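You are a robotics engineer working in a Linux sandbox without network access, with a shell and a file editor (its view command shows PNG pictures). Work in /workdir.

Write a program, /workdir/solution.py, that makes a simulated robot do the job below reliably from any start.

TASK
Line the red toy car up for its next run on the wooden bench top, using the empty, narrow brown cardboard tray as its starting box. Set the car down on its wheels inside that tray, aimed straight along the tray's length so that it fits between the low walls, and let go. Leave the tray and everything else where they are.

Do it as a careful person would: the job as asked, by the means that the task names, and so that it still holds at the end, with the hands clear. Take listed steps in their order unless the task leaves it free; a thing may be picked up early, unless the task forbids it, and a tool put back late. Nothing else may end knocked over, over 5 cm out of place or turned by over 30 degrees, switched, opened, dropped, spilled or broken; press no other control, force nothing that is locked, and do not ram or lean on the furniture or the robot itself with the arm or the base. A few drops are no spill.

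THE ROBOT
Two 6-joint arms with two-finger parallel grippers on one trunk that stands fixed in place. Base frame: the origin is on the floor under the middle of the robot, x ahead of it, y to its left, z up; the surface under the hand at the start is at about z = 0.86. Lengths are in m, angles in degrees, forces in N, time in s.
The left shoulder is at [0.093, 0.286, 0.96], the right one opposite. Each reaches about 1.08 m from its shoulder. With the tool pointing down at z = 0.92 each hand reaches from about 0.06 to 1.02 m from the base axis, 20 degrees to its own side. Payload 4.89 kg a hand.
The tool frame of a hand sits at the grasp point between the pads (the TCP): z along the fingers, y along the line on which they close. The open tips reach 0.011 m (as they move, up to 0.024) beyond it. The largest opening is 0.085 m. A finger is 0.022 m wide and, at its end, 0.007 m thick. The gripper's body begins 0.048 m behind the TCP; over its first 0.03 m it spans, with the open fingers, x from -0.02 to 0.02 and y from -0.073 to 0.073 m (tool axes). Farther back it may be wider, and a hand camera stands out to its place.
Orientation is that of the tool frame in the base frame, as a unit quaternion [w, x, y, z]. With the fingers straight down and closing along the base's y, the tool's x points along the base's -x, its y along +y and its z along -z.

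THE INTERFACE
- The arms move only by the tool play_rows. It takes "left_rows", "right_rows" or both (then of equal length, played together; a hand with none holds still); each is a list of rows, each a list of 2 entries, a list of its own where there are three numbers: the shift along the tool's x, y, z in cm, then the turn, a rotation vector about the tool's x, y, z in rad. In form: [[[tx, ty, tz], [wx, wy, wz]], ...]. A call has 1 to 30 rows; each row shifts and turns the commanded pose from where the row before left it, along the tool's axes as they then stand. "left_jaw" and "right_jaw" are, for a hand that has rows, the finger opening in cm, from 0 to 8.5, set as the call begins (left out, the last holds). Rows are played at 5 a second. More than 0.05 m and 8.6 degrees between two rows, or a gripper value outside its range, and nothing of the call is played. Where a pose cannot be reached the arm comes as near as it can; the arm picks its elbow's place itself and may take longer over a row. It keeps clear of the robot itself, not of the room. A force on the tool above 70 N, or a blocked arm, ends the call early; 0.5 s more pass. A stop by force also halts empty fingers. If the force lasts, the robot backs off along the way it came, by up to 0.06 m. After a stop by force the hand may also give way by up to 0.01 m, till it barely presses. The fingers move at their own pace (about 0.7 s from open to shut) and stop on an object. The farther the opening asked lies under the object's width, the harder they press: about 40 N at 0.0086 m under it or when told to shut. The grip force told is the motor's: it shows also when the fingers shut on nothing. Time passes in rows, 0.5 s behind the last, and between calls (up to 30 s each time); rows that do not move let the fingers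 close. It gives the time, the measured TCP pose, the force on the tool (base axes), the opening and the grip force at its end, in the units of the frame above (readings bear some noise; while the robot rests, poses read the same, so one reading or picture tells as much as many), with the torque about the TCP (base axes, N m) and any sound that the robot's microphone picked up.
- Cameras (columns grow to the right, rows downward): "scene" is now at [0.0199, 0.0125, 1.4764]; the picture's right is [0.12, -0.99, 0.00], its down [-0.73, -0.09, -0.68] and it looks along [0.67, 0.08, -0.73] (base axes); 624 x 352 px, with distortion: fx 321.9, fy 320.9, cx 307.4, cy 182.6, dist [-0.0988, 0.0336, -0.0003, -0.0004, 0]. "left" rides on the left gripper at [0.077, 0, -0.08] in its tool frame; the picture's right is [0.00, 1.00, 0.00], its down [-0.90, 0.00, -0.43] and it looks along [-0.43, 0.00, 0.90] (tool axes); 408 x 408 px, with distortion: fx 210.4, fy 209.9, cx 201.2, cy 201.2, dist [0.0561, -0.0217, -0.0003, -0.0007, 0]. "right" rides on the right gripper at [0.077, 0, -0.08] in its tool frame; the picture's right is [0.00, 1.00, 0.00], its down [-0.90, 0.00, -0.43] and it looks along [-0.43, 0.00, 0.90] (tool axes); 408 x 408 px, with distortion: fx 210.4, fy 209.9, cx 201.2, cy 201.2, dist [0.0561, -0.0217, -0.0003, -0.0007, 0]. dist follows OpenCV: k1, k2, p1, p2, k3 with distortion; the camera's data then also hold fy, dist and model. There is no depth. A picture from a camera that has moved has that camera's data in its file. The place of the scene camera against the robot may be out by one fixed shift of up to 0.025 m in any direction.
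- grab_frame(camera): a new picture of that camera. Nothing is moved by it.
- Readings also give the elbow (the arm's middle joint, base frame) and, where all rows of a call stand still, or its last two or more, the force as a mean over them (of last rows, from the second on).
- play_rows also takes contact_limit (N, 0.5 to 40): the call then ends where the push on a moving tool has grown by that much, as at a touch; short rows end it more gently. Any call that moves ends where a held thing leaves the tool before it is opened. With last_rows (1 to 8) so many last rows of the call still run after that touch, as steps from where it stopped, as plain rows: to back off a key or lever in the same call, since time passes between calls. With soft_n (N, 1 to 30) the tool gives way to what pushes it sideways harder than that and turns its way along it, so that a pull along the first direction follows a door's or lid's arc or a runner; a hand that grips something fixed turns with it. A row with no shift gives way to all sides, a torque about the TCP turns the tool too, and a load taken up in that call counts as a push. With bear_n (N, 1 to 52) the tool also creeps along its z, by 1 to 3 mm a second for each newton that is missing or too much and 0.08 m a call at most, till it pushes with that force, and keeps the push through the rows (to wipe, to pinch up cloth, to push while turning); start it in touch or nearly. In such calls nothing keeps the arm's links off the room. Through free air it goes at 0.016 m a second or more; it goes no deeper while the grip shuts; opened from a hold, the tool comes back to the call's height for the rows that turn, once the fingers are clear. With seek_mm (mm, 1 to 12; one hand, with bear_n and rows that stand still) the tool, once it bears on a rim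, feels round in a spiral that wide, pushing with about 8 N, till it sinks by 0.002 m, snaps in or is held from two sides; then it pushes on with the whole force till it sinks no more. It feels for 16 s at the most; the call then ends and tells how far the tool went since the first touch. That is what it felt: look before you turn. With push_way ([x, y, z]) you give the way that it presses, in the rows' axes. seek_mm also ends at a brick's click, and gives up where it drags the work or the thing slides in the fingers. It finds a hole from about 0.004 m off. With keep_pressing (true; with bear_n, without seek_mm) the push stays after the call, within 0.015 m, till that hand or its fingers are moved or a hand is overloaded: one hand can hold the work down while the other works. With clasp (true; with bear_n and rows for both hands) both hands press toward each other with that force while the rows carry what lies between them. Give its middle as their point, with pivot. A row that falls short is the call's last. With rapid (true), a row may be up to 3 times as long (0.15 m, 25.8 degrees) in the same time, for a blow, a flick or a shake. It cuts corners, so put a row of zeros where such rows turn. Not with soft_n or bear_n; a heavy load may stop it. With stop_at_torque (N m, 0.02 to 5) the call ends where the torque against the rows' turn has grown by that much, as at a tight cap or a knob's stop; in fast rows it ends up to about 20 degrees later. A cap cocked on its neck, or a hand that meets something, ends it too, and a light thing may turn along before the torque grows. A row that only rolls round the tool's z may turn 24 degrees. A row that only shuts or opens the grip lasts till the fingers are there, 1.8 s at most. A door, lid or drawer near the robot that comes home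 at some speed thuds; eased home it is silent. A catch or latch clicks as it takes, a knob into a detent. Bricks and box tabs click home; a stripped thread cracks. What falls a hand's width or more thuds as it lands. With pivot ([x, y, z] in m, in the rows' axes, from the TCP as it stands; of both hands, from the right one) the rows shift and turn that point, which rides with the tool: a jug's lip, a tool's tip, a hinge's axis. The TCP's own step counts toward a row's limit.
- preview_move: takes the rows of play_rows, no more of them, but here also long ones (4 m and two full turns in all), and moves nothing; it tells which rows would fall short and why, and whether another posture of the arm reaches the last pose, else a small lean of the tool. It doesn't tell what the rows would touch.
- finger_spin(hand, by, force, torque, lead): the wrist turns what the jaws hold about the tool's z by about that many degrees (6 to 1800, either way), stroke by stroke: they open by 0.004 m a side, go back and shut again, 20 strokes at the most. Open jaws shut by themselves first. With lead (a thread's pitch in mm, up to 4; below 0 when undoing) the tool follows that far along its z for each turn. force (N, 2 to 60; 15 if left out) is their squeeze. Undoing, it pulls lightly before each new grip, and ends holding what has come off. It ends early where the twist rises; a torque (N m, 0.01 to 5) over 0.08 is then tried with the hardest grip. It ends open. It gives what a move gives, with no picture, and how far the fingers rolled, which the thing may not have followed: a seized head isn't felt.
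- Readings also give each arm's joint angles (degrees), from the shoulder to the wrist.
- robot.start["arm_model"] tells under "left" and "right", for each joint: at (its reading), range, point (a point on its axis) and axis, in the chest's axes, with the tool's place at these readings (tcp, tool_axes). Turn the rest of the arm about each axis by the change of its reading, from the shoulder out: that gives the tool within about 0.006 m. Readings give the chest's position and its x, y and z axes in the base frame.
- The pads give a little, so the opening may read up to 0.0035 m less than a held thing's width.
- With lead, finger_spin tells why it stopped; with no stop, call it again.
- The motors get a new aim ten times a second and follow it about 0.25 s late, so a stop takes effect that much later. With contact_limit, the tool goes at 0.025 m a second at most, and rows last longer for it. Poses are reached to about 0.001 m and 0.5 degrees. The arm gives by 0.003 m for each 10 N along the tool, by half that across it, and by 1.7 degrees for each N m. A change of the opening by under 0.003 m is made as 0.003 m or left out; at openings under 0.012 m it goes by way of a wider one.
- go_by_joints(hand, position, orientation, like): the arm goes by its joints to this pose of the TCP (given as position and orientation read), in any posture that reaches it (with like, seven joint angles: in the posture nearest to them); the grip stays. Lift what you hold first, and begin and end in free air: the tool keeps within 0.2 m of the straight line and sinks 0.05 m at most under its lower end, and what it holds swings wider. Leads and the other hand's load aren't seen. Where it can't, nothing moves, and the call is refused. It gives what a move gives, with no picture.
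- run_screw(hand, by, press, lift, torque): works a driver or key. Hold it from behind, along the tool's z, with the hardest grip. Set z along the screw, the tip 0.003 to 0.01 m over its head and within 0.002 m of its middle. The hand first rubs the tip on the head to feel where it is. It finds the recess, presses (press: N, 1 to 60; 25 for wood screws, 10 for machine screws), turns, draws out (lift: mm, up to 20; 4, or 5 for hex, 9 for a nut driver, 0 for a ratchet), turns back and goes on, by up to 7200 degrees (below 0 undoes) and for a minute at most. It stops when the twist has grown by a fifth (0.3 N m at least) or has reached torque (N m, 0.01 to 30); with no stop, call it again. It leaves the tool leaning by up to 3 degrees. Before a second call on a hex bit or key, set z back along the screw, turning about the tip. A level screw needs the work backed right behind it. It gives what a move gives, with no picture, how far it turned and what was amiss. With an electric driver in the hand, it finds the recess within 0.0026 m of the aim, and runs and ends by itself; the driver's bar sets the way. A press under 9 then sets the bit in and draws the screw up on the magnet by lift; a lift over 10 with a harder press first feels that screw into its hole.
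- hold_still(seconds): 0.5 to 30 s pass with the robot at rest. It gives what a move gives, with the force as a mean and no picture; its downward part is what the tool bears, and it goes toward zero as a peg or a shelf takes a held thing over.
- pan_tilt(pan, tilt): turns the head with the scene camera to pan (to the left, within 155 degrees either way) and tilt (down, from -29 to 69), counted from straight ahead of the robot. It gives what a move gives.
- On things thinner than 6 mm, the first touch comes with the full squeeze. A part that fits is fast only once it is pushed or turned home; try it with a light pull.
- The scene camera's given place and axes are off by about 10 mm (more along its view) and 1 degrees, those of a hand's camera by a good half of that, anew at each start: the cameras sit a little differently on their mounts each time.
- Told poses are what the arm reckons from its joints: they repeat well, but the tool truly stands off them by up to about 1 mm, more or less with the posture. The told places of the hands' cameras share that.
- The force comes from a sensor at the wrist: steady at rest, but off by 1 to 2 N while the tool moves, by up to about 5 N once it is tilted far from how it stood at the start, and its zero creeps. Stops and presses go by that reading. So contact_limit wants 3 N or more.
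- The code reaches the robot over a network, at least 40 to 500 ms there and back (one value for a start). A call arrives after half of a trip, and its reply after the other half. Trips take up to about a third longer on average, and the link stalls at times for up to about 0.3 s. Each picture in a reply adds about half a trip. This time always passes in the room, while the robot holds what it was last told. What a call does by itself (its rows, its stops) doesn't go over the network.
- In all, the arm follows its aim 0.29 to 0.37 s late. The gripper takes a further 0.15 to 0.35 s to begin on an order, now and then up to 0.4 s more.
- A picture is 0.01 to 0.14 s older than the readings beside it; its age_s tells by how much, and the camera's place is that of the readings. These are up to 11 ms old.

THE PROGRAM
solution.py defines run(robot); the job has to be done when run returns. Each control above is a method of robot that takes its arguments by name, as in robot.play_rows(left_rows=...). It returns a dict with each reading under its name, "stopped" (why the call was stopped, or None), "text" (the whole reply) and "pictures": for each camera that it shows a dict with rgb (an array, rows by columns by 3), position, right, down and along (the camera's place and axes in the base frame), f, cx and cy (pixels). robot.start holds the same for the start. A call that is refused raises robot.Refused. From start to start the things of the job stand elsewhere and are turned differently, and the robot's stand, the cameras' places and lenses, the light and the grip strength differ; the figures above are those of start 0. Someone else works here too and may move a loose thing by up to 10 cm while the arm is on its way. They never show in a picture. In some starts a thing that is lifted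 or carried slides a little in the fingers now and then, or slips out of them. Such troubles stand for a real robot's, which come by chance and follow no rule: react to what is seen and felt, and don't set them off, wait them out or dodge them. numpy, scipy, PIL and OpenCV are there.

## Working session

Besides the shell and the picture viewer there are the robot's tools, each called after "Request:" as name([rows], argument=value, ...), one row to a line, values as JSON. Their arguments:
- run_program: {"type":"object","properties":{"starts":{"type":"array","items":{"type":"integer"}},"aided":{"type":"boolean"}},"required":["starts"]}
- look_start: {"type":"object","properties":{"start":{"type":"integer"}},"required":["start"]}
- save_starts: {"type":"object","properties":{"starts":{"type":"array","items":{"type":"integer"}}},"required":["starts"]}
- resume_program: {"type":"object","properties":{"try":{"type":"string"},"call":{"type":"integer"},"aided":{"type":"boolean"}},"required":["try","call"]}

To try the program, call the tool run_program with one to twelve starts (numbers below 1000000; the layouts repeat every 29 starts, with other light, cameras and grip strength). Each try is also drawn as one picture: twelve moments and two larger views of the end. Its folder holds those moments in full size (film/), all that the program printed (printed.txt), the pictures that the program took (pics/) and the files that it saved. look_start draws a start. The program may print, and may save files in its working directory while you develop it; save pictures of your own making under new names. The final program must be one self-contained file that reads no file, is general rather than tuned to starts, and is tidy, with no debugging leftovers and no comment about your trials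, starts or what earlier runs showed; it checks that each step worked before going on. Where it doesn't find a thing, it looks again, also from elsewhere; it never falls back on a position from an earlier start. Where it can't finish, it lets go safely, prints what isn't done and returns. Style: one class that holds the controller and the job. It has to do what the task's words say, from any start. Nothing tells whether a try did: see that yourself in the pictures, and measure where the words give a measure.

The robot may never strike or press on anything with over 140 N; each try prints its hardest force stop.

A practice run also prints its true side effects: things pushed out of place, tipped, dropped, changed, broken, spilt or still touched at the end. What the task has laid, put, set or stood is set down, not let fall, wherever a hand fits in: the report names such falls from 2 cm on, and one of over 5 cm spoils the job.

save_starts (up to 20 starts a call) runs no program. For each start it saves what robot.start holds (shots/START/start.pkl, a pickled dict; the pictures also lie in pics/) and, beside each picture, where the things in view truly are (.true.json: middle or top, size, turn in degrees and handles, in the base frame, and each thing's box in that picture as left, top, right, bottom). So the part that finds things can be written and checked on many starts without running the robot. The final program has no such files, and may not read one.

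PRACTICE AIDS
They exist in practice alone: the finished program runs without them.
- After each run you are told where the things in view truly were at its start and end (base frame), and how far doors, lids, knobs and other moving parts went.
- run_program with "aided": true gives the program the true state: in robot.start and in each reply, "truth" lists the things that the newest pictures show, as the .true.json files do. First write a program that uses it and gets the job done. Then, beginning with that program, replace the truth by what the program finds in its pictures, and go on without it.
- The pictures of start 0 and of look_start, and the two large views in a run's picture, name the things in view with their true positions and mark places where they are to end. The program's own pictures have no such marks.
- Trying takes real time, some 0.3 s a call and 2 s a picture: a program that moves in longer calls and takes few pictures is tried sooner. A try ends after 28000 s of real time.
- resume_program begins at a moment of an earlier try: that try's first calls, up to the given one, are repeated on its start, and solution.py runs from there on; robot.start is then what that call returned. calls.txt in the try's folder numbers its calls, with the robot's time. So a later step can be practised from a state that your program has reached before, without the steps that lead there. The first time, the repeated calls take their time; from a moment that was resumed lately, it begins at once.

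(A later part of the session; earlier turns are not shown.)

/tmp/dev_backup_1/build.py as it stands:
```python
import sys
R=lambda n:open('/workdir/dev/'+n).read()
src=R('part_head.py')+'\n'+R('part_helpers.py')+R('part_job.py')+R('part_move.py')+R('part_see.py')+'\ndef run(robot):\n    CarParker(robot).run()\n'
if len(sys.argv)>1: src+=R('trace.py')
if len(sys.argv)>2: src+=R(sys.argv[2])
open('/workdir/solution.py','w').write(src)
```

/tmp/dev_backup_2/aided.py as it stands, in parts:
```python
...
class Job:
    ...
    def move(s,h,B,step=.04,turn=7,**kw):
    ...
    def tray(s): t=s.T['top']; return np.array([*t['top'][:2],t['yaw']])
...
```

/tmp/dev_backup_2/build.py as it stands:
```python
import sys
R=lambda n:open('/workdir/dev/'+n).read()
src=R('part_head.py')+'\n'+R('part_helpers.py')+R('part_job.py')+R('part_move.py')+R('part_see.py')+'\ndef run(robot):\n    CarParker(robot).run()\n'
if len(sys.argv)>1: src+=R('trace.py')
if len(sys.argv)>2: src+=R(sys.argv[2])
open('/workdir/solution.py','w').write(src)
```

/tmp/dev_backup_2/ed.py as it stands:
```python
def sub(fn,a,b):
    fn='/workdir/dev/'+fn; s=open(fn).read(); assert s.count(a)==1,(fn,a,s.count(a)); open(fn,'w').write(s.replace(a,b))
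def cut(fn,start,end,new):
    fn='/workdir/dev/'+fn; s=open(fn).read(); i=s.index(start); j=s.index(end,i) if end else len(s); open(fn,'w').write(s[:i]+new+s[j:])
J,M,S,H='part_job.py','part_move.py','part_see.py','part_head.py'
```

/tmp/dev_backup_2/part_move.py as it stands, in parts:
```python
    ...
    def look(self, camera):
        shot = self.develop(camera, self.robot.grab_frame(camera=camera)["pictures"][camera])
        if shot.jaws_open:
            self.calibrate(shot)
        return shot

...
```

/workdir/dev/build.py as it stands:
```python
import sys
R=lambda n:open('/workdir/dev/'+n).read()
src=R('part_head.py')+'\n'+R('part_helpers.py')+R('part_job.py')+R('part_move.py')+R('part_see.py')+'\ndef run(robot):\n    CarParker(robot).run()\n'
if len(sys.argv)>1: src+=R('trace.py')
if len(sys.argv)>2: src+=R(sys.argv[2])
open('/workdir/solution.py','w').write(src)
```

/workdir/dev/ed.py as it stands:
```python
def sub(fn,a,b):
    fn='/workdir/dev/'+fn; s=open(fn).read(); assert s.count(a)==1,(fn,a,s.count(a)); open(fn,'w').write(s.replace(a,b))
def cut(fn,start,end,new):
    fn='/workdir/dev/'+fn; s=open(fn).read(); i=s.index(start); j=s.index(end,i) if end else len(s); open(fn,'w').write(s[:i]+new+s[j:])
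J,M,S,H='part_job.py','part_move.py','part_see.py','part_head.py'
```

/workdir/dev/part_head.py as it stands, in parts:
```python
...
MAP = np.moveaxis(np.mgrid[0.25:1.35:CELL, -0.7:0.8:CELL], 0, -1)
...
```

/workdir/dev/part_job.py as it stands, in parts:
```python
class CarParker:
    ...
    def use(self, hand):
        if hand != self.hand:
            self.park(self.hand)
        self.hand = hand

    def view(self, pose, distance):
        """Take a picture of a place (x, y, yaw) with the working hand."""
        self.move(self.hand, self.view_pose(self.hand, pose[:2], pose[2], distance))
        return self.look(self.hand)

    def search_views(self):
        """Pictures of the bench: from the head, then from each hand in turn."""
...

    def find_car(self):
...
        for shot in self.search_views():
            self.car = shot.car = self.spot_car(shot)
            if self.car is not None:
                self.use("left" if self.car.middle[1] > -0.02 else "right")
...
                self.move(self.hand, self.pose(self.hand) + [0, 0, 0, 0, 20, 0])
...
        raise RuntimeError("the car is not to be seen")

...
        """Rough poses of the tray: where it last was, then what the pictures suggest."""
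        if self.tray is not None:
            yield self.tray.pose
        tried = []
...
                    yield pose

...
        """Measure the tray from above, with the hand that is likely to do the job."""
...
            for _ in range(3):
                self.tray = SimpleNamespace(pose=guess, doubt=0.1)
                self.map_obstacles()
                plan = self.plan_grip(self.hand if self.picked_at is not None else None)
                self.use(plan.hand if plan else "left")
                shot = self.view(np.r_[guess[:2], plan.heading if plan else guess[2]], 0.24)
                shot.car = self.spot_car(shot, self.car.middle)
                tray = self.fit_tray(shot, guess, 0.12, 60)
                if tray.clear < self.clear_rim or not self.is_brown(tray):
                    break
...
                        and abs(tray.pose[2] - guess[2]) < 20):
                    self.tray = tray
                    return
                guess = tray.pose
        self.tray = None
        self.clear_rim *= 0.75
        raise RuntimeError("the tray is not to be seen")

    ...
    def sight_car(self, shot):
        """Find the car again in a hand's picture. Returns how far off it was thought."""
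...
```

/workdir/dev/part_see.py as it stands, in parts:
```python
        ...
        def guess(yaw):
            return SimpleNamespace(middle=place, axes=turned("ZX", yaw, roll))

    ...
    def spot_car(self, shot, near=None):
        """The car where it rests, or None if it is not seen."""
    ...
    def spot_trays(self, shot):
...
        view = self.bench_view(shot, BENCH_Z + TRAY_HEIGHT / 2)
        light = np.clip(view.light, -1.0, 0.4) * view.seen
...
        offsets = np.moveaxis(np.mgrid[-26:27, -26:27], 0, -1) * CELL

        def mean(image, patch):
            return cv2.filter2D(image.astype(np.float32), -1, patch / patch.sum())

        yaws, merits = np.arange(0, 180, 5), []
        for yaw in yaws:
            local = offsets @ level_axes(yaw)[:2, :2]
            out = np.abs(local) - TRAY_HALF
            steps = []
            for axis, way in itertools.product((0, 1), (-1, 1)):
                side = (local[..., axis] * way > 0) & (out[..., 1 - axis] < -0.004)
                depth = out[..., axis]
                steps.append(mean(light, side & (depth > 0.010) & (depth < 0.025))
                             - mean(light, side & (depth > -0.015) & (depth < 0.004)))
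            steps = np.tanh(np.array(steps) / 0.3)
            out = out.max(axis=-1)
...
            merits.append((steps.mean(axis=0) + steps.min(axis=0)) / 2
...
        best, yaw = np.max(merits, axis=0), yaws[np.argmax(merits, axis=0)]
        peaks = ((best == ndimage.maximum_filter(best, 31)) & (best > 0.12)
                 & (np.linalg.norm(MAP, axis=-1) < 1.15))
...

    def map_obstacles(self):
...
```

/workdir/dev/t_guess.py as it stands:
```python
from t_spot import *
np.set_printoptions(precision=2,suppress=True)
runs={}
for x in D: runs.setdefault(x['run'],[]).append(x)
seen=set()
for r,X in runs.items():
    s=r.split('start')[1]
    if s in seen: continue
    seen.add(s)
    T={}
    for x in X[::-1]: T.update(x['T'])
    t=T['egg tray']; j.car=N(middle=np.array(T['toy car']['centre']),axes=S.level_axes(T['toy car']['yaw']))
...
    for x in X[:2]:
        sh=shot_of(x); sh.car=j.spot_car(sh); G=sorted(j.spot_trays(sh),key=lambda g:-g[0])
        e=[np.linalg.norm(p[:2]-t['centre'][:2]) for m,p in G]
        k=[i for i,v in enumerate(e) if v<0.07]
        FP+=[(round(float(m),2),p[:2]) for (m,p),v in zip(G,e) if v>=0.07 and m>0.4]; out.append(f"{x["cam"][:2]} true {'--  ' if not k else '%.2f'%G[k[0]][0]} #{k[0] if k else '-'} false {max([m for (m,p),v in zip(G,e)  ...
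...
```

View /tmp/show.png

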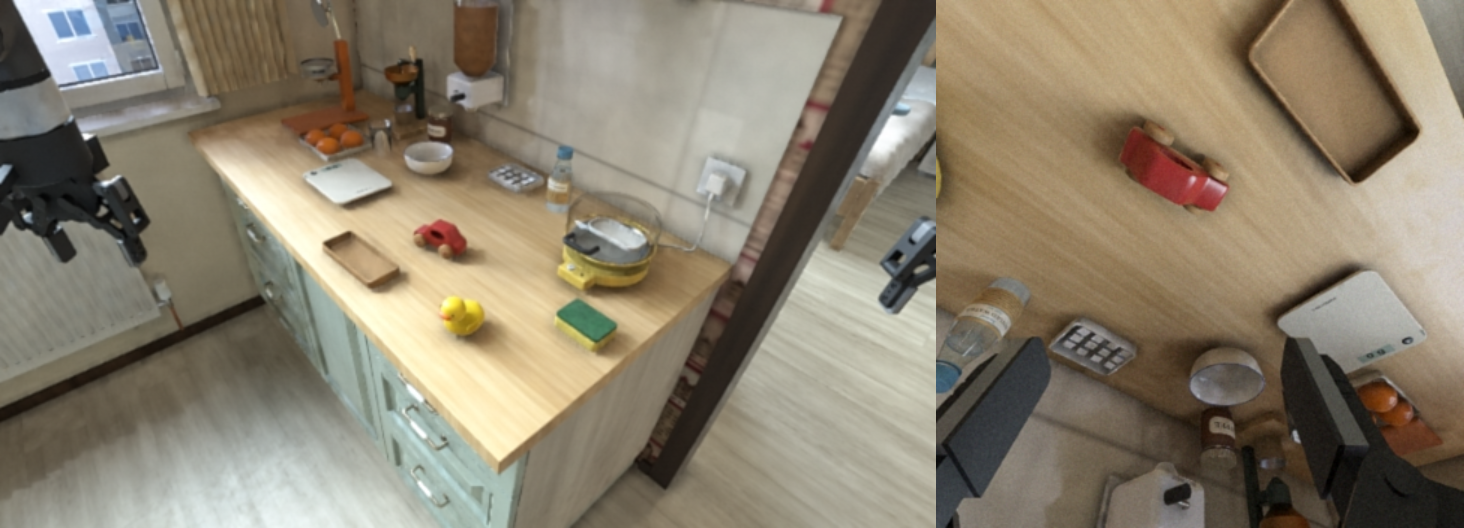

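```bash
cd /workdir/dev && python3 - <<'E'
from ed import *
cut(J,'    def find_car','    def find_tray','''    def find_car(self):
        """Spot the car, then look at it from high above, and past it. Returns these pictures."""
        for shot in self.search_views():
            self.car = shot.car = self.spot_car(shot)
            if self.car is not None:
                self.use("left" if self.car.middle[1] > -0.02 else "right")
                above = self.view(np.r_[self.car.middle[:2], 0], 0.38)
                self.sight_car(above)
                self.move(self.hand, self.pose(self.hand) + [0, 0, 0, 0, 20, 0])
                return [shot, above, self.look(self.hand)]
        raise RuntimeError("the car is not to be seen")

    def tray_guesses(self, overviews):
        """Rough poses of the tray: where it last was, then what the pictures suggest."""
        if self.tray is not None:
            yield self.tray.pose
        tried = []
        for shots in itertools.chain([overviews], ([shot] for shot in self.search_views())):
            found = [guess for shot in shots for guess in self.spot_trays(shot)]
            for _, pose in sorted(found, key=lambda guess: -guess[0])[:2]:
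                if all(np.linalg.norm(pose[:2] - place) > 0.05 for place in tried):
                    tried.append(pose[:2])
                    yield pose

''')
sub(J,'def find_tray(self, overview)','def find_tray(self, overviews)')
sub(J,'self.tray_guesses(overview), 8','self.tray_guesses(overviews), 8')
sub(S,'''"""Brown, tray-sized patches that are darker than the bench on all sides, best first."""''','''"""Merits and poses of brown, tray-sized patches darker than the bench on all sides."""''')
sub(S,'''        return sorted(((best[i, j], np.r_[MAP[i, j], yaw[i, j]]) for i, j in np.argwhere(peaks)),
                      key=lambda found: -found[0])
''','''        return [(best[i, j], np.r_[MAP[i, j], yaw[i, j]]) for i, j in np.argwhere(peaks)]
''')
sub(S,'''        bench = ((view.wood | view.glare) & (view.light > -0.5)).astype(np.float32)
''','''        bench = (view.wood | view.glare) & (view.light > -0.5)
''')
sub(S,'''            out = out.max(axis=-1)
            merits.append((steps.mean(axis=0) + steps.min(axis=0)) / 2 * mean(view.wood, out < 0) ** 2
                          * mean(bench, (out > 0.010) & (out < 0.030)))
''','''            out = out.max(axis=-1)
            ring = (out > 0.010) & (out < 0.030)
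            merits.append((steps.mean(axis=0) + steps.min(axis=0)) / 2
                          * mean(view.wood, out < 0) ** 2 * mean(bench, ring)
                          * np.minimum(2 * mean(view.bright_wood, ring), 1))
''')
E
python3 build.py; sed -i 's/G=j.spot_trays(sh)/G=sorted(j.spot_trays(sh),key=lambda g:-g[0])/; s/out.append(f"{x\[.cam.\]\[:2\]} true/FP+=[(round(float(m),2),p[:2]) for (m,p),v in zip(G,e) if v>=0.07 and m>0.4]; out.append(f"{x["cam"][:2]} true/; s/    out=\[\]/    out=[];FP=[]/; s/print(s,. | ..join(out))/print(s," | ".join(out),FP or "")/' t_guess.py; python3 t_guess.py
```

```text
29 sc true 0.74 #0 false 0.46 | le true 0.79 #0 false 0.00 [(0.46, array([0.94, 0.39]))]
30 sc true 0.64 #0 false 0.22 | le true 0.82 #0 false 0.19 
31 sc true 0.83 #0 false 0.51 | ri true 0.90 #0 false 0.19 [(0.51, array([0.92, 0.25]))]
32 sc true 0.65 #0 false 0.43 | le true 0.81 #0 false 0.27 [(0.43, array([0.92, 0.3 ]))]
33 sc true 0.69 #0 false 0.43 | le true 0.76 #0 false 0.00 [(0.43, array([0.94, 0.35])), (0.42, array([1.11, 0.23]))]
34 sc true 0.69 #0 false 0.18 | le true 0.65 #0 false 0.00 
35 sc true 0.51 #0 false 0.44 | ri true 0.83 #0 false 0.22 [(0.44, array([1.04, 0.22]))]
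36 sc true 0.63 #0 false 0.46 | le true 0.82 #0 false 0.00 [(0.46, array([1.13, 0.19]))]
37 sc true 0.73 #0 false 0.32 | le true 0.69 #0 false 0.00 
38 sc true 0.83 #0 false 0.60 | ri true 0.91 #0 false 0.00 [(0.6, array([0.95, 0.28]))]
39 sc true 0.76 #0 false 0.31 | le true 0.67 #0 false 0.00 
40 sc true 0.79 #0 false 0.15 | ri true 0.83 #0 false 0.14 
41 sc true 0.72 #0 false 0.38 | ri true 0.80 #0 false 0.15 
42 sc true 0.76 #0 false 0.42 | le true 0.80 #0 false 0.00 [(0.42, array([0.83, 0.33]))]
43 sc true 0.77 #0 false 0.31 | ri true 0.81 #0 false 0.00 
44 sc true 0.77 #0 false 0.16 | ri true 0.81 #0 false 0.00 
45 sc true 0.79 #0 false 0.37 | le true 0.85 #0 false 0.25 
46 sc true 0.82 #0 false 0.36 | le true 0.81 #0 false 0.22 
47 sc true 0.93 #0 false 0.35 | ri true 0.80 #0 false 0.00 
48 sc true 0.65 #0 false 0.39 | le true 0.59 #0 false 0.00 
49 sc true 0.79 #0 false 0.31 | ri true 0.62 #0 false 0.23 
50 sc true 0.62 #0 false 0.27 | le true 0.58 #0 false 0.27 
51 sc true 0.54 #0 false 0.38 | ri true --   #- false 0.22 
52 sc true 0.78 #0 false 0.25 | le true 0.49 #0 false 0.27 
53 sc true 0.81 #0 false 0.17 | ri true 0.46 #0 false 0.19 
54 sc true 0.82 #0 false 0.39 | le true 0.82 #0 false 0.21 
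60 sc true 0.81 #0 false 0.48 | ri true --   #- false 0.21 [(0.48, array([0.95, 0.24]))]
64 sc true 0.65 #0 false 0.40 | le true 0.75 #0 false 0.50 [(0.4, array([1.01, 0.22])), (0.5, array([0.99, 0.21]))]
69 sc true 0.76 #0 false 0.37 | ri true 0.68 #0 false 0.39 
55 sc true 0.78 #0 false 0.37 | le true --   #- false 0.25 
56 sc true 0.71 #0 false 0.34 | le true 0.64 #0 false 0.27 
57 sc true 0.64 #0 false 0.20 | ri true --   #- false 0.23 
102 sc true 0.75 #0 false 0.42 | ri true 0.25 #0 false 0.21 [(0.42, array([0.92, 0.27]))]
73 sc true 0.79 #0 false 0.47 | ri true --   #- false 0.16 [(0.47, array([0.95, 0.27]))]
84 sc true 0.85 #0 false 0.43 | le true 0.30 #1 false 0.31 [(0.43, array([0.94, 0.27]))]
93 sc true 0.71 #0 false 0.43 | le true 0.88 #0 false 0.44 [(0.43, array([0.95, 0.2 ])), (0.44, array([1.  , 0.21]))]
58 sc true 0.34 #1 false 0.41 | le true 0.65 #0 false 0.17 [(0.41, array([1.  , 0.41]))]
59 sc true 0.66 #0 false 0.25 | le true 0.60 #0 false 0.20 
61 sc true 0.71 #0 false 0.38 | le true 0.84 #0 false 0.22 
62 sc true 0.65 #0 false 0.32 | le true 0.90 #0 false 0.31 
63 sc true 0.65 #0 false 0.13 | le true 0.80 #0 false 0.16 
65 sc true 0.58 #0 false 0.35 | le true 0.46 #0 false 0.32 
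66 sc true 0.68 #0 false 0.33 | le true 0.62 #0 false 0.24 
67 sc true 0.85 #0 false 0.60 | le true --   #- false 0.22 [(0.6, array([0.97, 0.3 ]))]
```

```bash
cd /workdir/dev && ls -la && wc -l part_*.py && cat part_head.py part_helpers.py
```

```text
total 176
drwxr-xr-x 2 agent agent  4096 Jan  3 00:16 .
drwxr-xr-x 7 agent agent  4096 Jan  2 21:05 ..
-rw-r--r-- 1 agent agent  6870 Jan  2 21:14 aided.py
-rw-r--r-- 1 agent agent   326 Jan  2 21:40 build.py
-rw-r--r-- 1 agent agent   362 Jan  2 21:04 common.py
-rw-r--r-- 1 agent agent   368 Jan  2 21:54 ed.py
-rw-r--r-- 1 agent agent  2112 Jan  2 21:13 feas.py
-rw-r--r-- 1 agent agent   838 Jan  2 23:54 mk_data.py
-rw-r--r-- 1 agent agent  3682 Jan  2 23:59 part_head.py
-rw-r--r-- 1 agent agent   929 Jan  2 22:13 part_helpers.py
-rw-r--r-- 1 agent agent 17098 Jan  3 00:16 part_job.py
-rw-r--r-- 1 agent agent 10799 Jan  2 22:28 part_move.py
-rw-r--r-- 1 agent agent 22007 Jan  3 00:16 part_see.py
-rw-r--r-- 1 agent agent  1181 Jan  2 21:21 prof.py
-rw-r--r-- 1 agent agent  1256 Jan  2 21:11 rect.py
-rw-r--r-- 1 agent agent  3498 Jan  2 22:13 summ.py
-rw-r--r-- 1 agent agent  1711 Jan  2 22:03 t_check.py
-rw-r--r-- 1 agent agent  1231 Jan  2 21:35 t_coarse.py
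-rw-r--r-- 1 agent agent  2250 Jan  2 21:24 t_fing.py
-rw-r--r-- 1 agent agent   914 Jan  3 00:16 t_guess.py
-rw-r--r-- 1 agent agent  2722 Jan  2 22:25 t_hold.py
-rw-r--r-- 1 agent agent  1226 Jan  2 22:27 t_hold2.py
-rw-r--r-- 1 agent agent  1628 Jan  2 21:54 t_map.py
-rw-r--r-- 1 agent agent  2682 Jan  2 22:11 t_obs.py
-rw-r--r-- 1 agent agent  1143 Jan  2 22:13 t_plan.py
-rw-r--r-- 1 agent agent  1899 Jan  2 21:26 t_prof.py
-rw-r--r-- 1 agent agent  1064 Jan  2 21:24 t_see.py
-rw-r--r-- 1 agent agent  1076 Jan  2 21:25 t_shape.py
-rw-r--r-- 1 agent agent  1697 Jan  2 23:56 t_spot.py
-rw-r--r-- 1 agent agent  2508 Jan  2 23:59 trace.py
-rw-r--r-- 1 agent agent   518 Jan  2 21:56 x_drop.py
-rw-r--r-- 1 agent agent  1432 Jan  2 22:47 x_move.py
   69 part_head.py
   32 part_helpers.py
  339 part_job.py
  205 part_move.py
  392 part_see.py
 1037 total
"""Set the red toy car down on its wheels, lengthwise, in the cardboard tray.

Lengths are in m and angles in degrees, in the base frame unless said otherwise.
A hand pose is (x, y, z, heading, lean, roll): the fingers point down, close across the
heading, lean toward it and roll about it. A tray pose is (x, y, yaw). The car's frame has its origin in
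the middle of the car, x toward its nose and z toward its roof.
"""
import itertools
from types import SimpleNamespace

import cv2
import numpy as np
from scipy import ndimage
from scipy.optimize import least_squares, minimize
from scipy.spatial import cKDTree
from scipy.spatial.transform import Rotation

UP = np.array([0.0, 0.0, 1.0])
BENCH_Z = 0.86

# The car: a side profile (x, z) drawn out across the body's width, on four wheels.
CAR_PROFILE = np.array([(-58.5, -16), (-61.5, -13), (-61.5, 1), (-57, 4), (-47, 7), (-33, 27.5),
                        (-28, 30), (13, 30), (17, 28), (28, 7), (54, 1), (59.5, -2.5),
                        (62, -11), (58, -16.5)]) / 1000
CAR_HALF_BODY = 0.0195
WORN_EDGE = 0.0005  # by which the red paint ends short of the outline
CAR_HALF = np.array([0.0625, 0.031, 0.031])
WHEEL_X, WHEEL_Z, WHEEL_RADIUS = 0.0365, -0.0145, 0.0165
WHEELS = np.array([[(x + WHEEL_RADIUS * np.cos(a), side * y, WHEEL_Z + WHEEL_RADIUS * np.sin(a))
                    for a in np.radians(range(0, 360, 15)) for y in (CAR_HALF_BODY, CAR_HALF[1])]
                   for x in (-WHEEL_X, WHEEL_X) for side in (-1, 1)])

TRAY_HALF = np.array([0.095, 0.040])
TRAY_WALL, TRAY_FLOOR, TRAY_HEIGHT = 0.004, 0.004, 0.022
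BOTTLE_RADIUS, BOTTLE_HEIGHT = 0.03, 0.162

# The outline of an open fingertip, in mm in the tool's frame: ends, outward way, samples.
FINGERTIP_EDGES = [((9.6, 43.6, 10), (9.6, 49, 10), (0.6, 0, 0.8), 7),
                   ((7.6, 42.6, 10), (-7.6, 42.6, 10), (0, -1, 0), 8),
                   ((-9.6, 42.6, 7), (-9.6, 42.6, -15), (-0.7, -0.7, 0), 8),
                   ((9.6, 50, 8), (9.6, 50, -1), (0.5, 0.8, 0), 5)]
# The open gripper in the tool's frame: pads, links and body, each between two rectangles.
OPEN_GRIPPER = np.array([
    [(x, side * y, z) for z, half, *ys in part for x in (-half, half) for y in ys]
    for part in ([(11, 11, 42, 51), (-28, 11, 42, 56)], [(-26, 16, 42, 68), (-48, 19, 24, 58)],
                 [(-55, 20, 0, 52), (-68, 30, 0, 36)]) for side in (-1, 1)]) / 1000

# The map of the bench: square cells in front of the robot.
CELL = 0.005
MAP = np.moveaxis(np.mgrid[0.25:1.35:CELL, -0.7:0.8:CELL], 0, -1)

# The arms. The wrist's middle lies HAND_LENGTH behind the TCP, beside the arm's plane.
SIDE = {"left": 1, "right": -1}
UPPER_ARM, FOREARM, ARM_REACH = 0.425, 0.392, 0.811
HAND_LENGTH, WRIST_LINK, WRIST_OFFSET, WRIST_SPIN = 0.242, 0.100, 0.134, 166
LINK_RADIUS = 0.055
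CAMERA_PLACE = np.array([0.077, 0.0, -0.080])
FINGER_REACH = 0.021  # of the tips beyond the TCP, when they hold the car
# Balls (x, y, z, radius) that enclose a hand, in the tool's frame.
HAND_BALLS = np.array([(0, 0.048, 0, 0.016), (0, -0.048, 0, 0.016), (0, 0.052, -0.05, 0.025),
                       (0, -0.052, -0.05, 0.025), (0.077, 0, -0.088, 0.028), (0, 0, -0.10, 0.045),
                       (0, 0, -0.17, 0.045), (0, 0, -HAND_LENGTH, 0.065)])

CARRY_HEIGHT = 0.046  # of the wheels over the bench: clear of the rim, yet no long way down
LIFT = np.array([0, 0, CARRY_HEIGHT, 0, 0, 0])
WHEELS_DOWN = (TRAY_FLOOR + TRAY_HEIGHT) / 2  # lower wheels are on the floor, not on the rim
LOOSE_GRIP = 0.032  # depth of the car's middle under the TCP at which only its roof is held
GOOD_FIT = 45  # cost of an outline fit up to which no other pose of the car is tried
ATTEMPTS = 8

def wrap(angle, period=360):
    return (angle + period / 2) % period - period / 2


def turned(order, *angles):
    """Rotation matrices from Euler angles, which may be arrays."""
    angles = np.stack(np.broadcast_arrays(*angles), axis=-1)
    return Rotation.from_euler(order, angles, degrees=True).as_matrix()


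def level_axes(yaw):
    return turned("ZY", yaw, 0.0)


def tool_axes(pose):
    return turned("ZXY", pose[..., 3], pose[..., 5], -pose[..., 4]) * [-1, 1, -1]


def yaw_of(axes):
    return float(np.degrees(np.arctan2(axes[1, 0], axes[0, 0])))


def outside_box(points, middle, yaw, half):
    """How far points (x, y) lie outside a rectangle; below zero inside it."""
    return (np.abs((points - middle) @ level_axes(yaw)[:2, :2]) - half).max(axis=-1)


def backed_off(poses, distance):
    """Hand poses drawn back along the fingers."""
    return poses - distance * tool_axes(poses)[..., 2] @ np.eye(3, 6)
```

```bash
cd /workdir/dev && cat part_job.py
```

```text
class CarParker:
    """Finds the car and the tray, puts the one into the other, and checks the result."""

    def __init__(self, robot):
        self.robot, self.state = robot, robot.start
        chest = np.array(self.state["chest position"])
        self.arm_bases = {hand: chest + robot.start["arm_model"][hand]["point"][0] for hand in SIDE}
        self.profile = self.profile_distances()
        self.mounts = {camera: np.zeros(4) for camera in (*SIDE, "scene")}
        self.shots, self.failed_grips = [], []
        self.hand = "left"
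        self.clear_rim = 0.35  # how clear a rim must be; less is asked after each miss
        self.car = self.tray = self.held = self.picked_at = self.obstacles = self.bare = None
        for hand in SIDE:
            self.develop(hand, robot.start["pictures"][hand])

    # ----------------------------------------------------------------- the job

    def run(self):
        for _ in range(ATTEMPTS):
            if self.succeeds(self.attempt):
                print("Done: the car stands on its wheels in the tray, along its length.")
                return
            self.make_safe()
        print("Not done: the car is not lined up in the tray.")

    def succeeds(self, step):
        """Run a step. One that does not work raises RuntimeError."""
        try:
            step()
            return True
        except (RuntimeError, self.robot.Refused) as trouble:
            print(f"Setback: {trouble}")
            return False

    def attempt(self):
        """One go at the whole job, from wherever things now stand."""
        self.find_tray(self.find_car())
        plan = self.approach_car()
        self.pick_up(plan.grip)
        self.put_in_tray(plan.heading)
        self.let_go()
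        if not any(self.shows_parked(self.view(self.tray.pose, far)) for far in (0.27, 0.22, 0.33)):
            raise RuntimeError("the car is not seen standing straight in the tray")

    def make_safe(self):
        """Empty the hand, setting the car down first if it is still held."""
        for step in (self.carry_aside, self.touch_down):
            if self.held is not None and self.grips_something():
                self.succeeds(step)
        if self.gap() < 0.08 or self.pose(self.hand)[2] < BENCH_Z + 0.1:
            self.succeeds(self.let_go)

    def use(self, hand):
        if hand != self.hand:
            self.park(self.hand)
        self.hand = hand

    def view(self, pose, distance):
        """Take a picture of a place (x, y, yaw) with the working hand."""
        self.move(self.hand, self.view_pose(self.hand, pose[:2], pose[2], distance))
        return self.look(self.hand)

    def search_views(self):
        """Pictures of the bench: from the head, then from each hand in turn."""
        for hand in sorted(SIDE, key=lambda hand: hand != self.hand):
            self.park(hand)
        for pan, tilt in ((5, 38), (25, 42), (-20, 42)):
            self.state = self.robot.pan_tilt(pan=pan, tilt=tilt)
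            yield self.look("scene")
        for hand, y in (("left", 0.35), ("left", 0.1), ("right", -0.1)):
            self.use(hand)
            self.move(hand, np.array([0.68, y, 1.17, 0, 5, 0]))
            yield self.look(hand)

    def find_car(self):
        """Spot the car, then look at it from high above, and past it. Returns these pictures."""
        for shot in self.search_views():
            self.car = shot.car = self.spot_car(shot)
            if self.car is not None:
                self.use("left" if self.car.middle[1] > -0.02 else "right")
                above = self.view(np.r_[self.car.middle[:2], 0], 0.38)
                self.sight_car(above)
                self.move(self.hand, self.pose(self.hand) + [0, 0, 0, 0, 20, 0])
                return [shot, above, self.look(self.hand)]
        raise RuntimeError("the car is not to be seen")

    def tray_guesses(self, overviews):
        """Rough poses of the tray: where it last was, then what the pictures suggest."""
        if self.tray is not None:
            yield self.tray.pose
        tried = []
        for shots in itertools.chain([overviews], ([shot] for shot in self.search_views())):
            found = [guess for shot in shots for guess in self.spot_trays(shot)]
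            for _, pose in sorted(found, key=lambda guess: -guess[0])[:2]:
                if all(np.linalg.norm(pose[:2] - place) > 0.05 for place in tried):
                    tried.append(pose[:2])
                    yield pose

    def find_tray(self, overviews):
        """Measure the tray from above, with the hand that is likely to do the job."""
        for guess in itertools.islice(self.tray_guesses(overviews), 8):
            for _ in range(3):
                self.tray = SimpleNamespace(pose=guess, doubt=0.1)
                self.map_obstacles()
                plan = self.plan_grip(self.hand if self.picked_at is not None else None)
                self.use(plan.hand if plan else "left")
                shot = self.view(np.r_[guess[:2], plan.heading if plan else guess[2]], 0.24)
                shot.car = self.spot_car(shot, self.car.middle)
                tray = self.fit_tray(shot, guess, 0.12, 60)
                if tray.clear < self.clear_rim or not self.is_brown(tray):
                    break
                if (tray.seen > 0.3 and np.linalg.norm(tray.pose[:2] - guess[:2]) < 0.05
                        and abs(tray.pose[2] - guess[2]) < 20):
                    self.tray = tray
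                    return
                guess = tray.pose
        self.tray = None
        self.clear_rim *= 0.75
        raise RuntimeError("the tray is not to be seen")

    def shows_parked(self, shot):
        """Whether a picture shows all four wheels down between the tray's walls."""
        car = shot.car = self.spot_car(shot, np.r_[self.tray.pose[:2], BENCH_Z])
        if car is None:
            return False
        tray = self.fit_tray(shot, self.tray.pose, 0.03, 9)
        corners = np.vstack([*WHEELS, np.insert(CAR_PROFILE, 1, 0, axis=1)])
        overhang = outside_box((car.middle + corners @ car.axes.T)[:, :2],
                               tray.pose[:2], tray.pose[2], TRAY_HALF - TRAY_WALL).max()
        return (tray.clear > self.clear_rim and overhang < 0.003 and car.axes[2, 2] > 0.985
                and abs(wrap(yaw_of(car.axes) - tray.pose[2], 180)) < 5
                and self.wheel_height(car) < WHEELS_DOWN)

    def sight_car(self, shot):
        """Find the car again in a hand's picture. Returns how far off it was thought."""
        before, shot.car = self.car, self.spot_car(shot, self.car.middle)
        if shot.car is None:
            raise RuntimeError("the car is no longer where it was")
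        self.car = shot.car
        turn = abs(wrap(yaw_of(self.car.axes) - yaw_of(before.axes), 180))
        return np.linalg.norm(self.car.middle - before.middle) + 0.06 * np.radians(turn)

    def approach_car(self):
        """Close in on the car, looking and planning anew until it stands just before the fingers."""
        distance = 0.15
        for _ in range(8):
            self.map_obstacles()
            plan = self.plan_grip(self.hand)
            if plan is None:
                raise RuntimeError("the car is out of reach")
            if plan.hand != self.hand or abs(wrap(plan.grip[3] - self.pose(self.hand)[3])) > 45:
                distance = 0.15
            self.use(plan.hand)
            if distance == 0.15 and self.pose(self.hand)[2] < BENCH_Z + 0.12:
                self.move(self.hand, backed_off(self.pose(self.hand), 0.08))
            self.move(self.hand, backed_off(plan.grip, distance))
            error = self.sight_car(self.look(self.hand))
            if self.car.axes[2, 2] < 0.75:
                raise RuntimeError("the car has fallen over")
            if distance == 0.07 and error < 0.012:
                skew = wrap(plan.grip[3] - yaw_of(self.car.axes), 180)
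                heading = plan.grip[3] - (skew if abs(skew) < 5 else 0)
                plan.grip = self.grip_poses(self.car.middle, heading, *plan.grip[4:])
                return plan
            distance = 0.07 if error < 0.06 else 0.15
        raise RuntimeError("the car does not stay in one place")

    def pick_up(self, grip):
        hand = self.hand
        self.move(hand, backed_off(grip, 0.055))
        if not self.move(hand, grip, step=0.005, contact_limit=8):
            self.failed_grips.append(backed_off(grip, HAND_LENGTH))
            raise RuntimeError("the fingers met something on the way to the car")
        shot = self.look(hand)
        seen = self.refit_car(shot, self.car, [0.01, 0.01, 0.004, 1, 1, 8])
        if seen is None or np.linalg.norm((seen.middle - self.car.middle)[:2]) > 0.012:
            raise RuntimeError("the car is not between the fingers")
        shot.car = seen
        self.set_jaws(0.0)
        if self.picked_at is None or self.tray_distance(self.car) > 0.03:
            self.picked_at = self.car.middle[:2]
        if not -0.006 < self.gap() - 2 * CAR_HALF_BODY < 0.012:
            self.failed_grips.append(backed_off(grip, HAND_LENGTH))
            raise RuntimeError("the fingers did not close on the car's sides")
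        self.held = SimpleNamespace(lean=grip[4])
        self.note_hold(seen)
        self.move(hand, grip + LIFT, step=0.012)
        self.check_grip()

    def refit_car(self, shot, guess, slack):
        """The car between the fingers, or None if it is not near where it is expected."""
        expected = self.car_mask(shot, guess)
        # Narrow streaks of red are the car's reflection in the fingers.
        blobs = [ndimage.binary_opening(blob, np.ones((1, 17))) for blob in self.red_blobs(shot)]
        blobs = [blob for blob in blobs if (blob & expected).any()]
        if not blobs:
            return None
        car = self.fit_car(shot, np.any(blobs, axis=0), guess, slack)
        return car if car.overlap > 0.55 else None

    def note_hold(self, car):
        """Note how the car sits in the fingers, which centre it and square it to their faces."""
        position, axes = self.tool_frame(self.hand)
        nose = car.axes[:, 0] @ axes * [1, 0, 1]
        nose /= np.linalg.norm(nose)
        side = np.array([0, np.sign(car.axes[:, 1] @ axes[:, 1]), 0])
        roof = np.cross(nose, side)
        self.held.middle = (car.middle - position) @ axes * [1, 0, 1]
        self.held.axes = np.c_[nose, side, roof]
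        level_lean = np.degrees(np.arctan2(-roof[0], -roof[2]))
        if abs(level_lean - self.held.lean) > 7:
            self.held.lean = level_lean

    def check_grip(self):
        """See that the car is still held, and how it now sits between the fingers."""
        for _ in range(2):
            if not self.grips_something():
                raise RuntimeError("the car slipped out of the fingers")
            shot = self.look(self.hand)
            position, axes = self.tool_frame(self.hand)
            fits = []
            for sunk, pitch in ((0.0, 0), (0.02, 10)):
                guess = self.held_car(position - sunk * UP, axes)
                fit = self.refit_car(shot, guess, [0.01, 0.002, 0.015, 0, pitch, 1])
                if fit is not None:
                    fit.cost += 2 * pitch  # a pitch shows poorly, so it needs a far better fit
                    fits.append(fit)
            shot.car = min(fits, key=lambda fit: fit.cost, default=None)
            if shot.car is not None:
                self.car = shot.car
                self.note_hold(shot.car)
                return
            self.state = self.robot.hold_still(seconds=0.5)
        raise RuntimeError("the car does not sit in the fingers as it did")

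    def tray_distance(self, car):
        """How far the car's nearest wheel is from the tray, seen from above."""
        wheels = (car.middle + WHEELS @ car.axes.T)[..., :2]
        return outside_box(wheels, self.tray.pose[:2], self.tray.pose[2], TRAY_HALF).min()

    def carry(self, place, heading):
        """Carry the car low to a place, in stretches with a look at the grip after each.

        Over the tray the stretches are short, since a car that has sunk would drag it along.
        """
        hand = self.hand
        for _ in range(30):
            pose, goal = self.pose(hand), self.holding_pose(place, heading, CARRY_HEIGHT)
            if pose[2] - self.car.middle[2] > LOOSE_GRIP and self.tray_distance(self.car) > 0.01:
                self.touch_down()
                self.let_go()
                raise RuntimeError("the car slid to the fingertips and has to be gripped anew")
            way = self.path(hand, pose, goal, step=0.02, turn=6)
            if np.linalg.norm(way[-1, :3] - pose[:3]) < 0.004 and abs(wrap(way[-1, 3] - pose[3])) < 2:
                return
            if goal[2] - pose[2] > 0.005:
                way = self.path(hand, pose, np.r_[pose[:2], goal[2], pose[3:]], step=0.012)
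            cars = [self.held_car(p[:3], tool_axes(p)) for p in (pose, *way)]
            wheels = [car.middle + WHEELS.mean(axis=1) @ car.axes.T for car in cars]
            travel = np.linalg.norm(np.diff(wheels, axis=0)[..., :2], axis=-1).max(axis=1)
            risk = travel * [1.0 if self.tray_distance(car) < 0.008 else 0.3 for car in cars[1:]]
            self.follow(hand, way[:max(np.count_nonzero(np.cumsum(risk) < 0.045), 1)])
            self.check_grip()
        raise RuntimeError("the hand does not get to its goal")

    def tray_has_moved(self, in_view):
        """Whether the latest picture shows the tray off its place.

        Less is asked of a picture in which the car may hide most of the rim.
        """
        shot, pose = self.shots[-1], self.tray.pose
        tray, elsewhere = self.fit_tray(shot, pose, 0.012, 3), self.fit_tray(shot, pose, 0.13, 45)
        if (elsewhere.clear > 0.45 and elsewhere.seen > 0.2
                and elsewhere.merit > 1.3 * tray.merit + 0.02):
            tray = elsewhere
        if tray.clear < 0.8 * self.clear_rim:
            if not in_view:
                return False
            self.tray.doubt = 0.1
            self.clear_rim *= 0.75
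            raise RuntimeError("the tray is no longer where it was")
        change = np.abs((tray.pose - pose) @ level_axes(pose[2]))
        moved = (change > ([0.016, 0.003, 2.5] if in_view else [0.016, 0.008, 5])).any()
        if moved:
            self.tray = tray
        return moved

    def touch_down(self):
        """Lower the held car until it bears on something."""
        pose = self.pose(self.hand)
        pose[2] = BENCH_Z + 0.03
        self.move(self.hand, pose, step=0.003, contact_limit=5)
        if not self.state["stopped"]:
            raise RuntimeError("the car did not touch down")

    def put_in_tray(self, heading):
        """Bring the car over the tray and lower it until its wheels stand on the tray's floor."""
        hand = self.hand
        self.tray = self.fit_tray(self.tray.shot, self.tray.pose, 0.012, 3)
        for _ in range(6):
            pose = self.tray.pose
            heading += wrap(pose[2] - heading, 180)
            usable = [h for h in (heading, heading + 180) if self.reachable(
                hand, self.holding_pose(pose, h, CARRY_HEIGHT - 0.01))]
            if not usable:
                raise RuntimeError("the tray is out of reach with this grip")
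            heading = usable[0]
            # Unless the camera is low, the car hides the tray from right above it.
            peek = 0.05 * (self.held.lean < 10) * level_axes(heading)[:2, 0]
            self.carry(pose[:2] + peek, heading)
            if self.tray_has_moved(in_view=True):
                continue
            self.carry(pose[:2], heading)
            if self.tray_has_moved(in_view=False):
                continue
            self.move(hand, self.holding_pose(pose, heading, TRAY_HEIGHT + 0.012), step=0.006)
            self.touch_down()
            self.check_grip()
            if self.wheel_height(self.car) < WHEELS_DOWN and not self.tray_has_moved(in_view=False):
                return
        raise RuntimeError("the car does not go down between the tray's walls")

    def carry_aside(self):
        """Carry the car over the bare bench, to where the next grip on it is easier."""
        hand = self.hand
        pose, options = self.pose(hand), []
        for place, room in [*self.free_places(), (self.picked_at, 0.0)]:
            stretch = np.linalg.norm(place - self.arm_bases["left"][:2])
            for turn in range(-90, 91, 30):
                goal = self.holding_pose(place, pose[3] + turn, CARRY_HEIGHT)
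                if self.reachable(hand, goal):
                    cost = (np.linalg.norm(place - self.picked_at) + abs(turn) / 900
                            + 3 * max(stretch - 0.85, 0) - 4 * min(room, 0.12)
                            + self.crowding(hand, self.path(hand, pose, goal), laden=True) / 100)
                    options.append((cost, place, goal[3]))
        if not options:
            raise RuntimeError("there is no free place in reach")
        self.carry(*min(options, key=lambda option: option[0])[1:])
```

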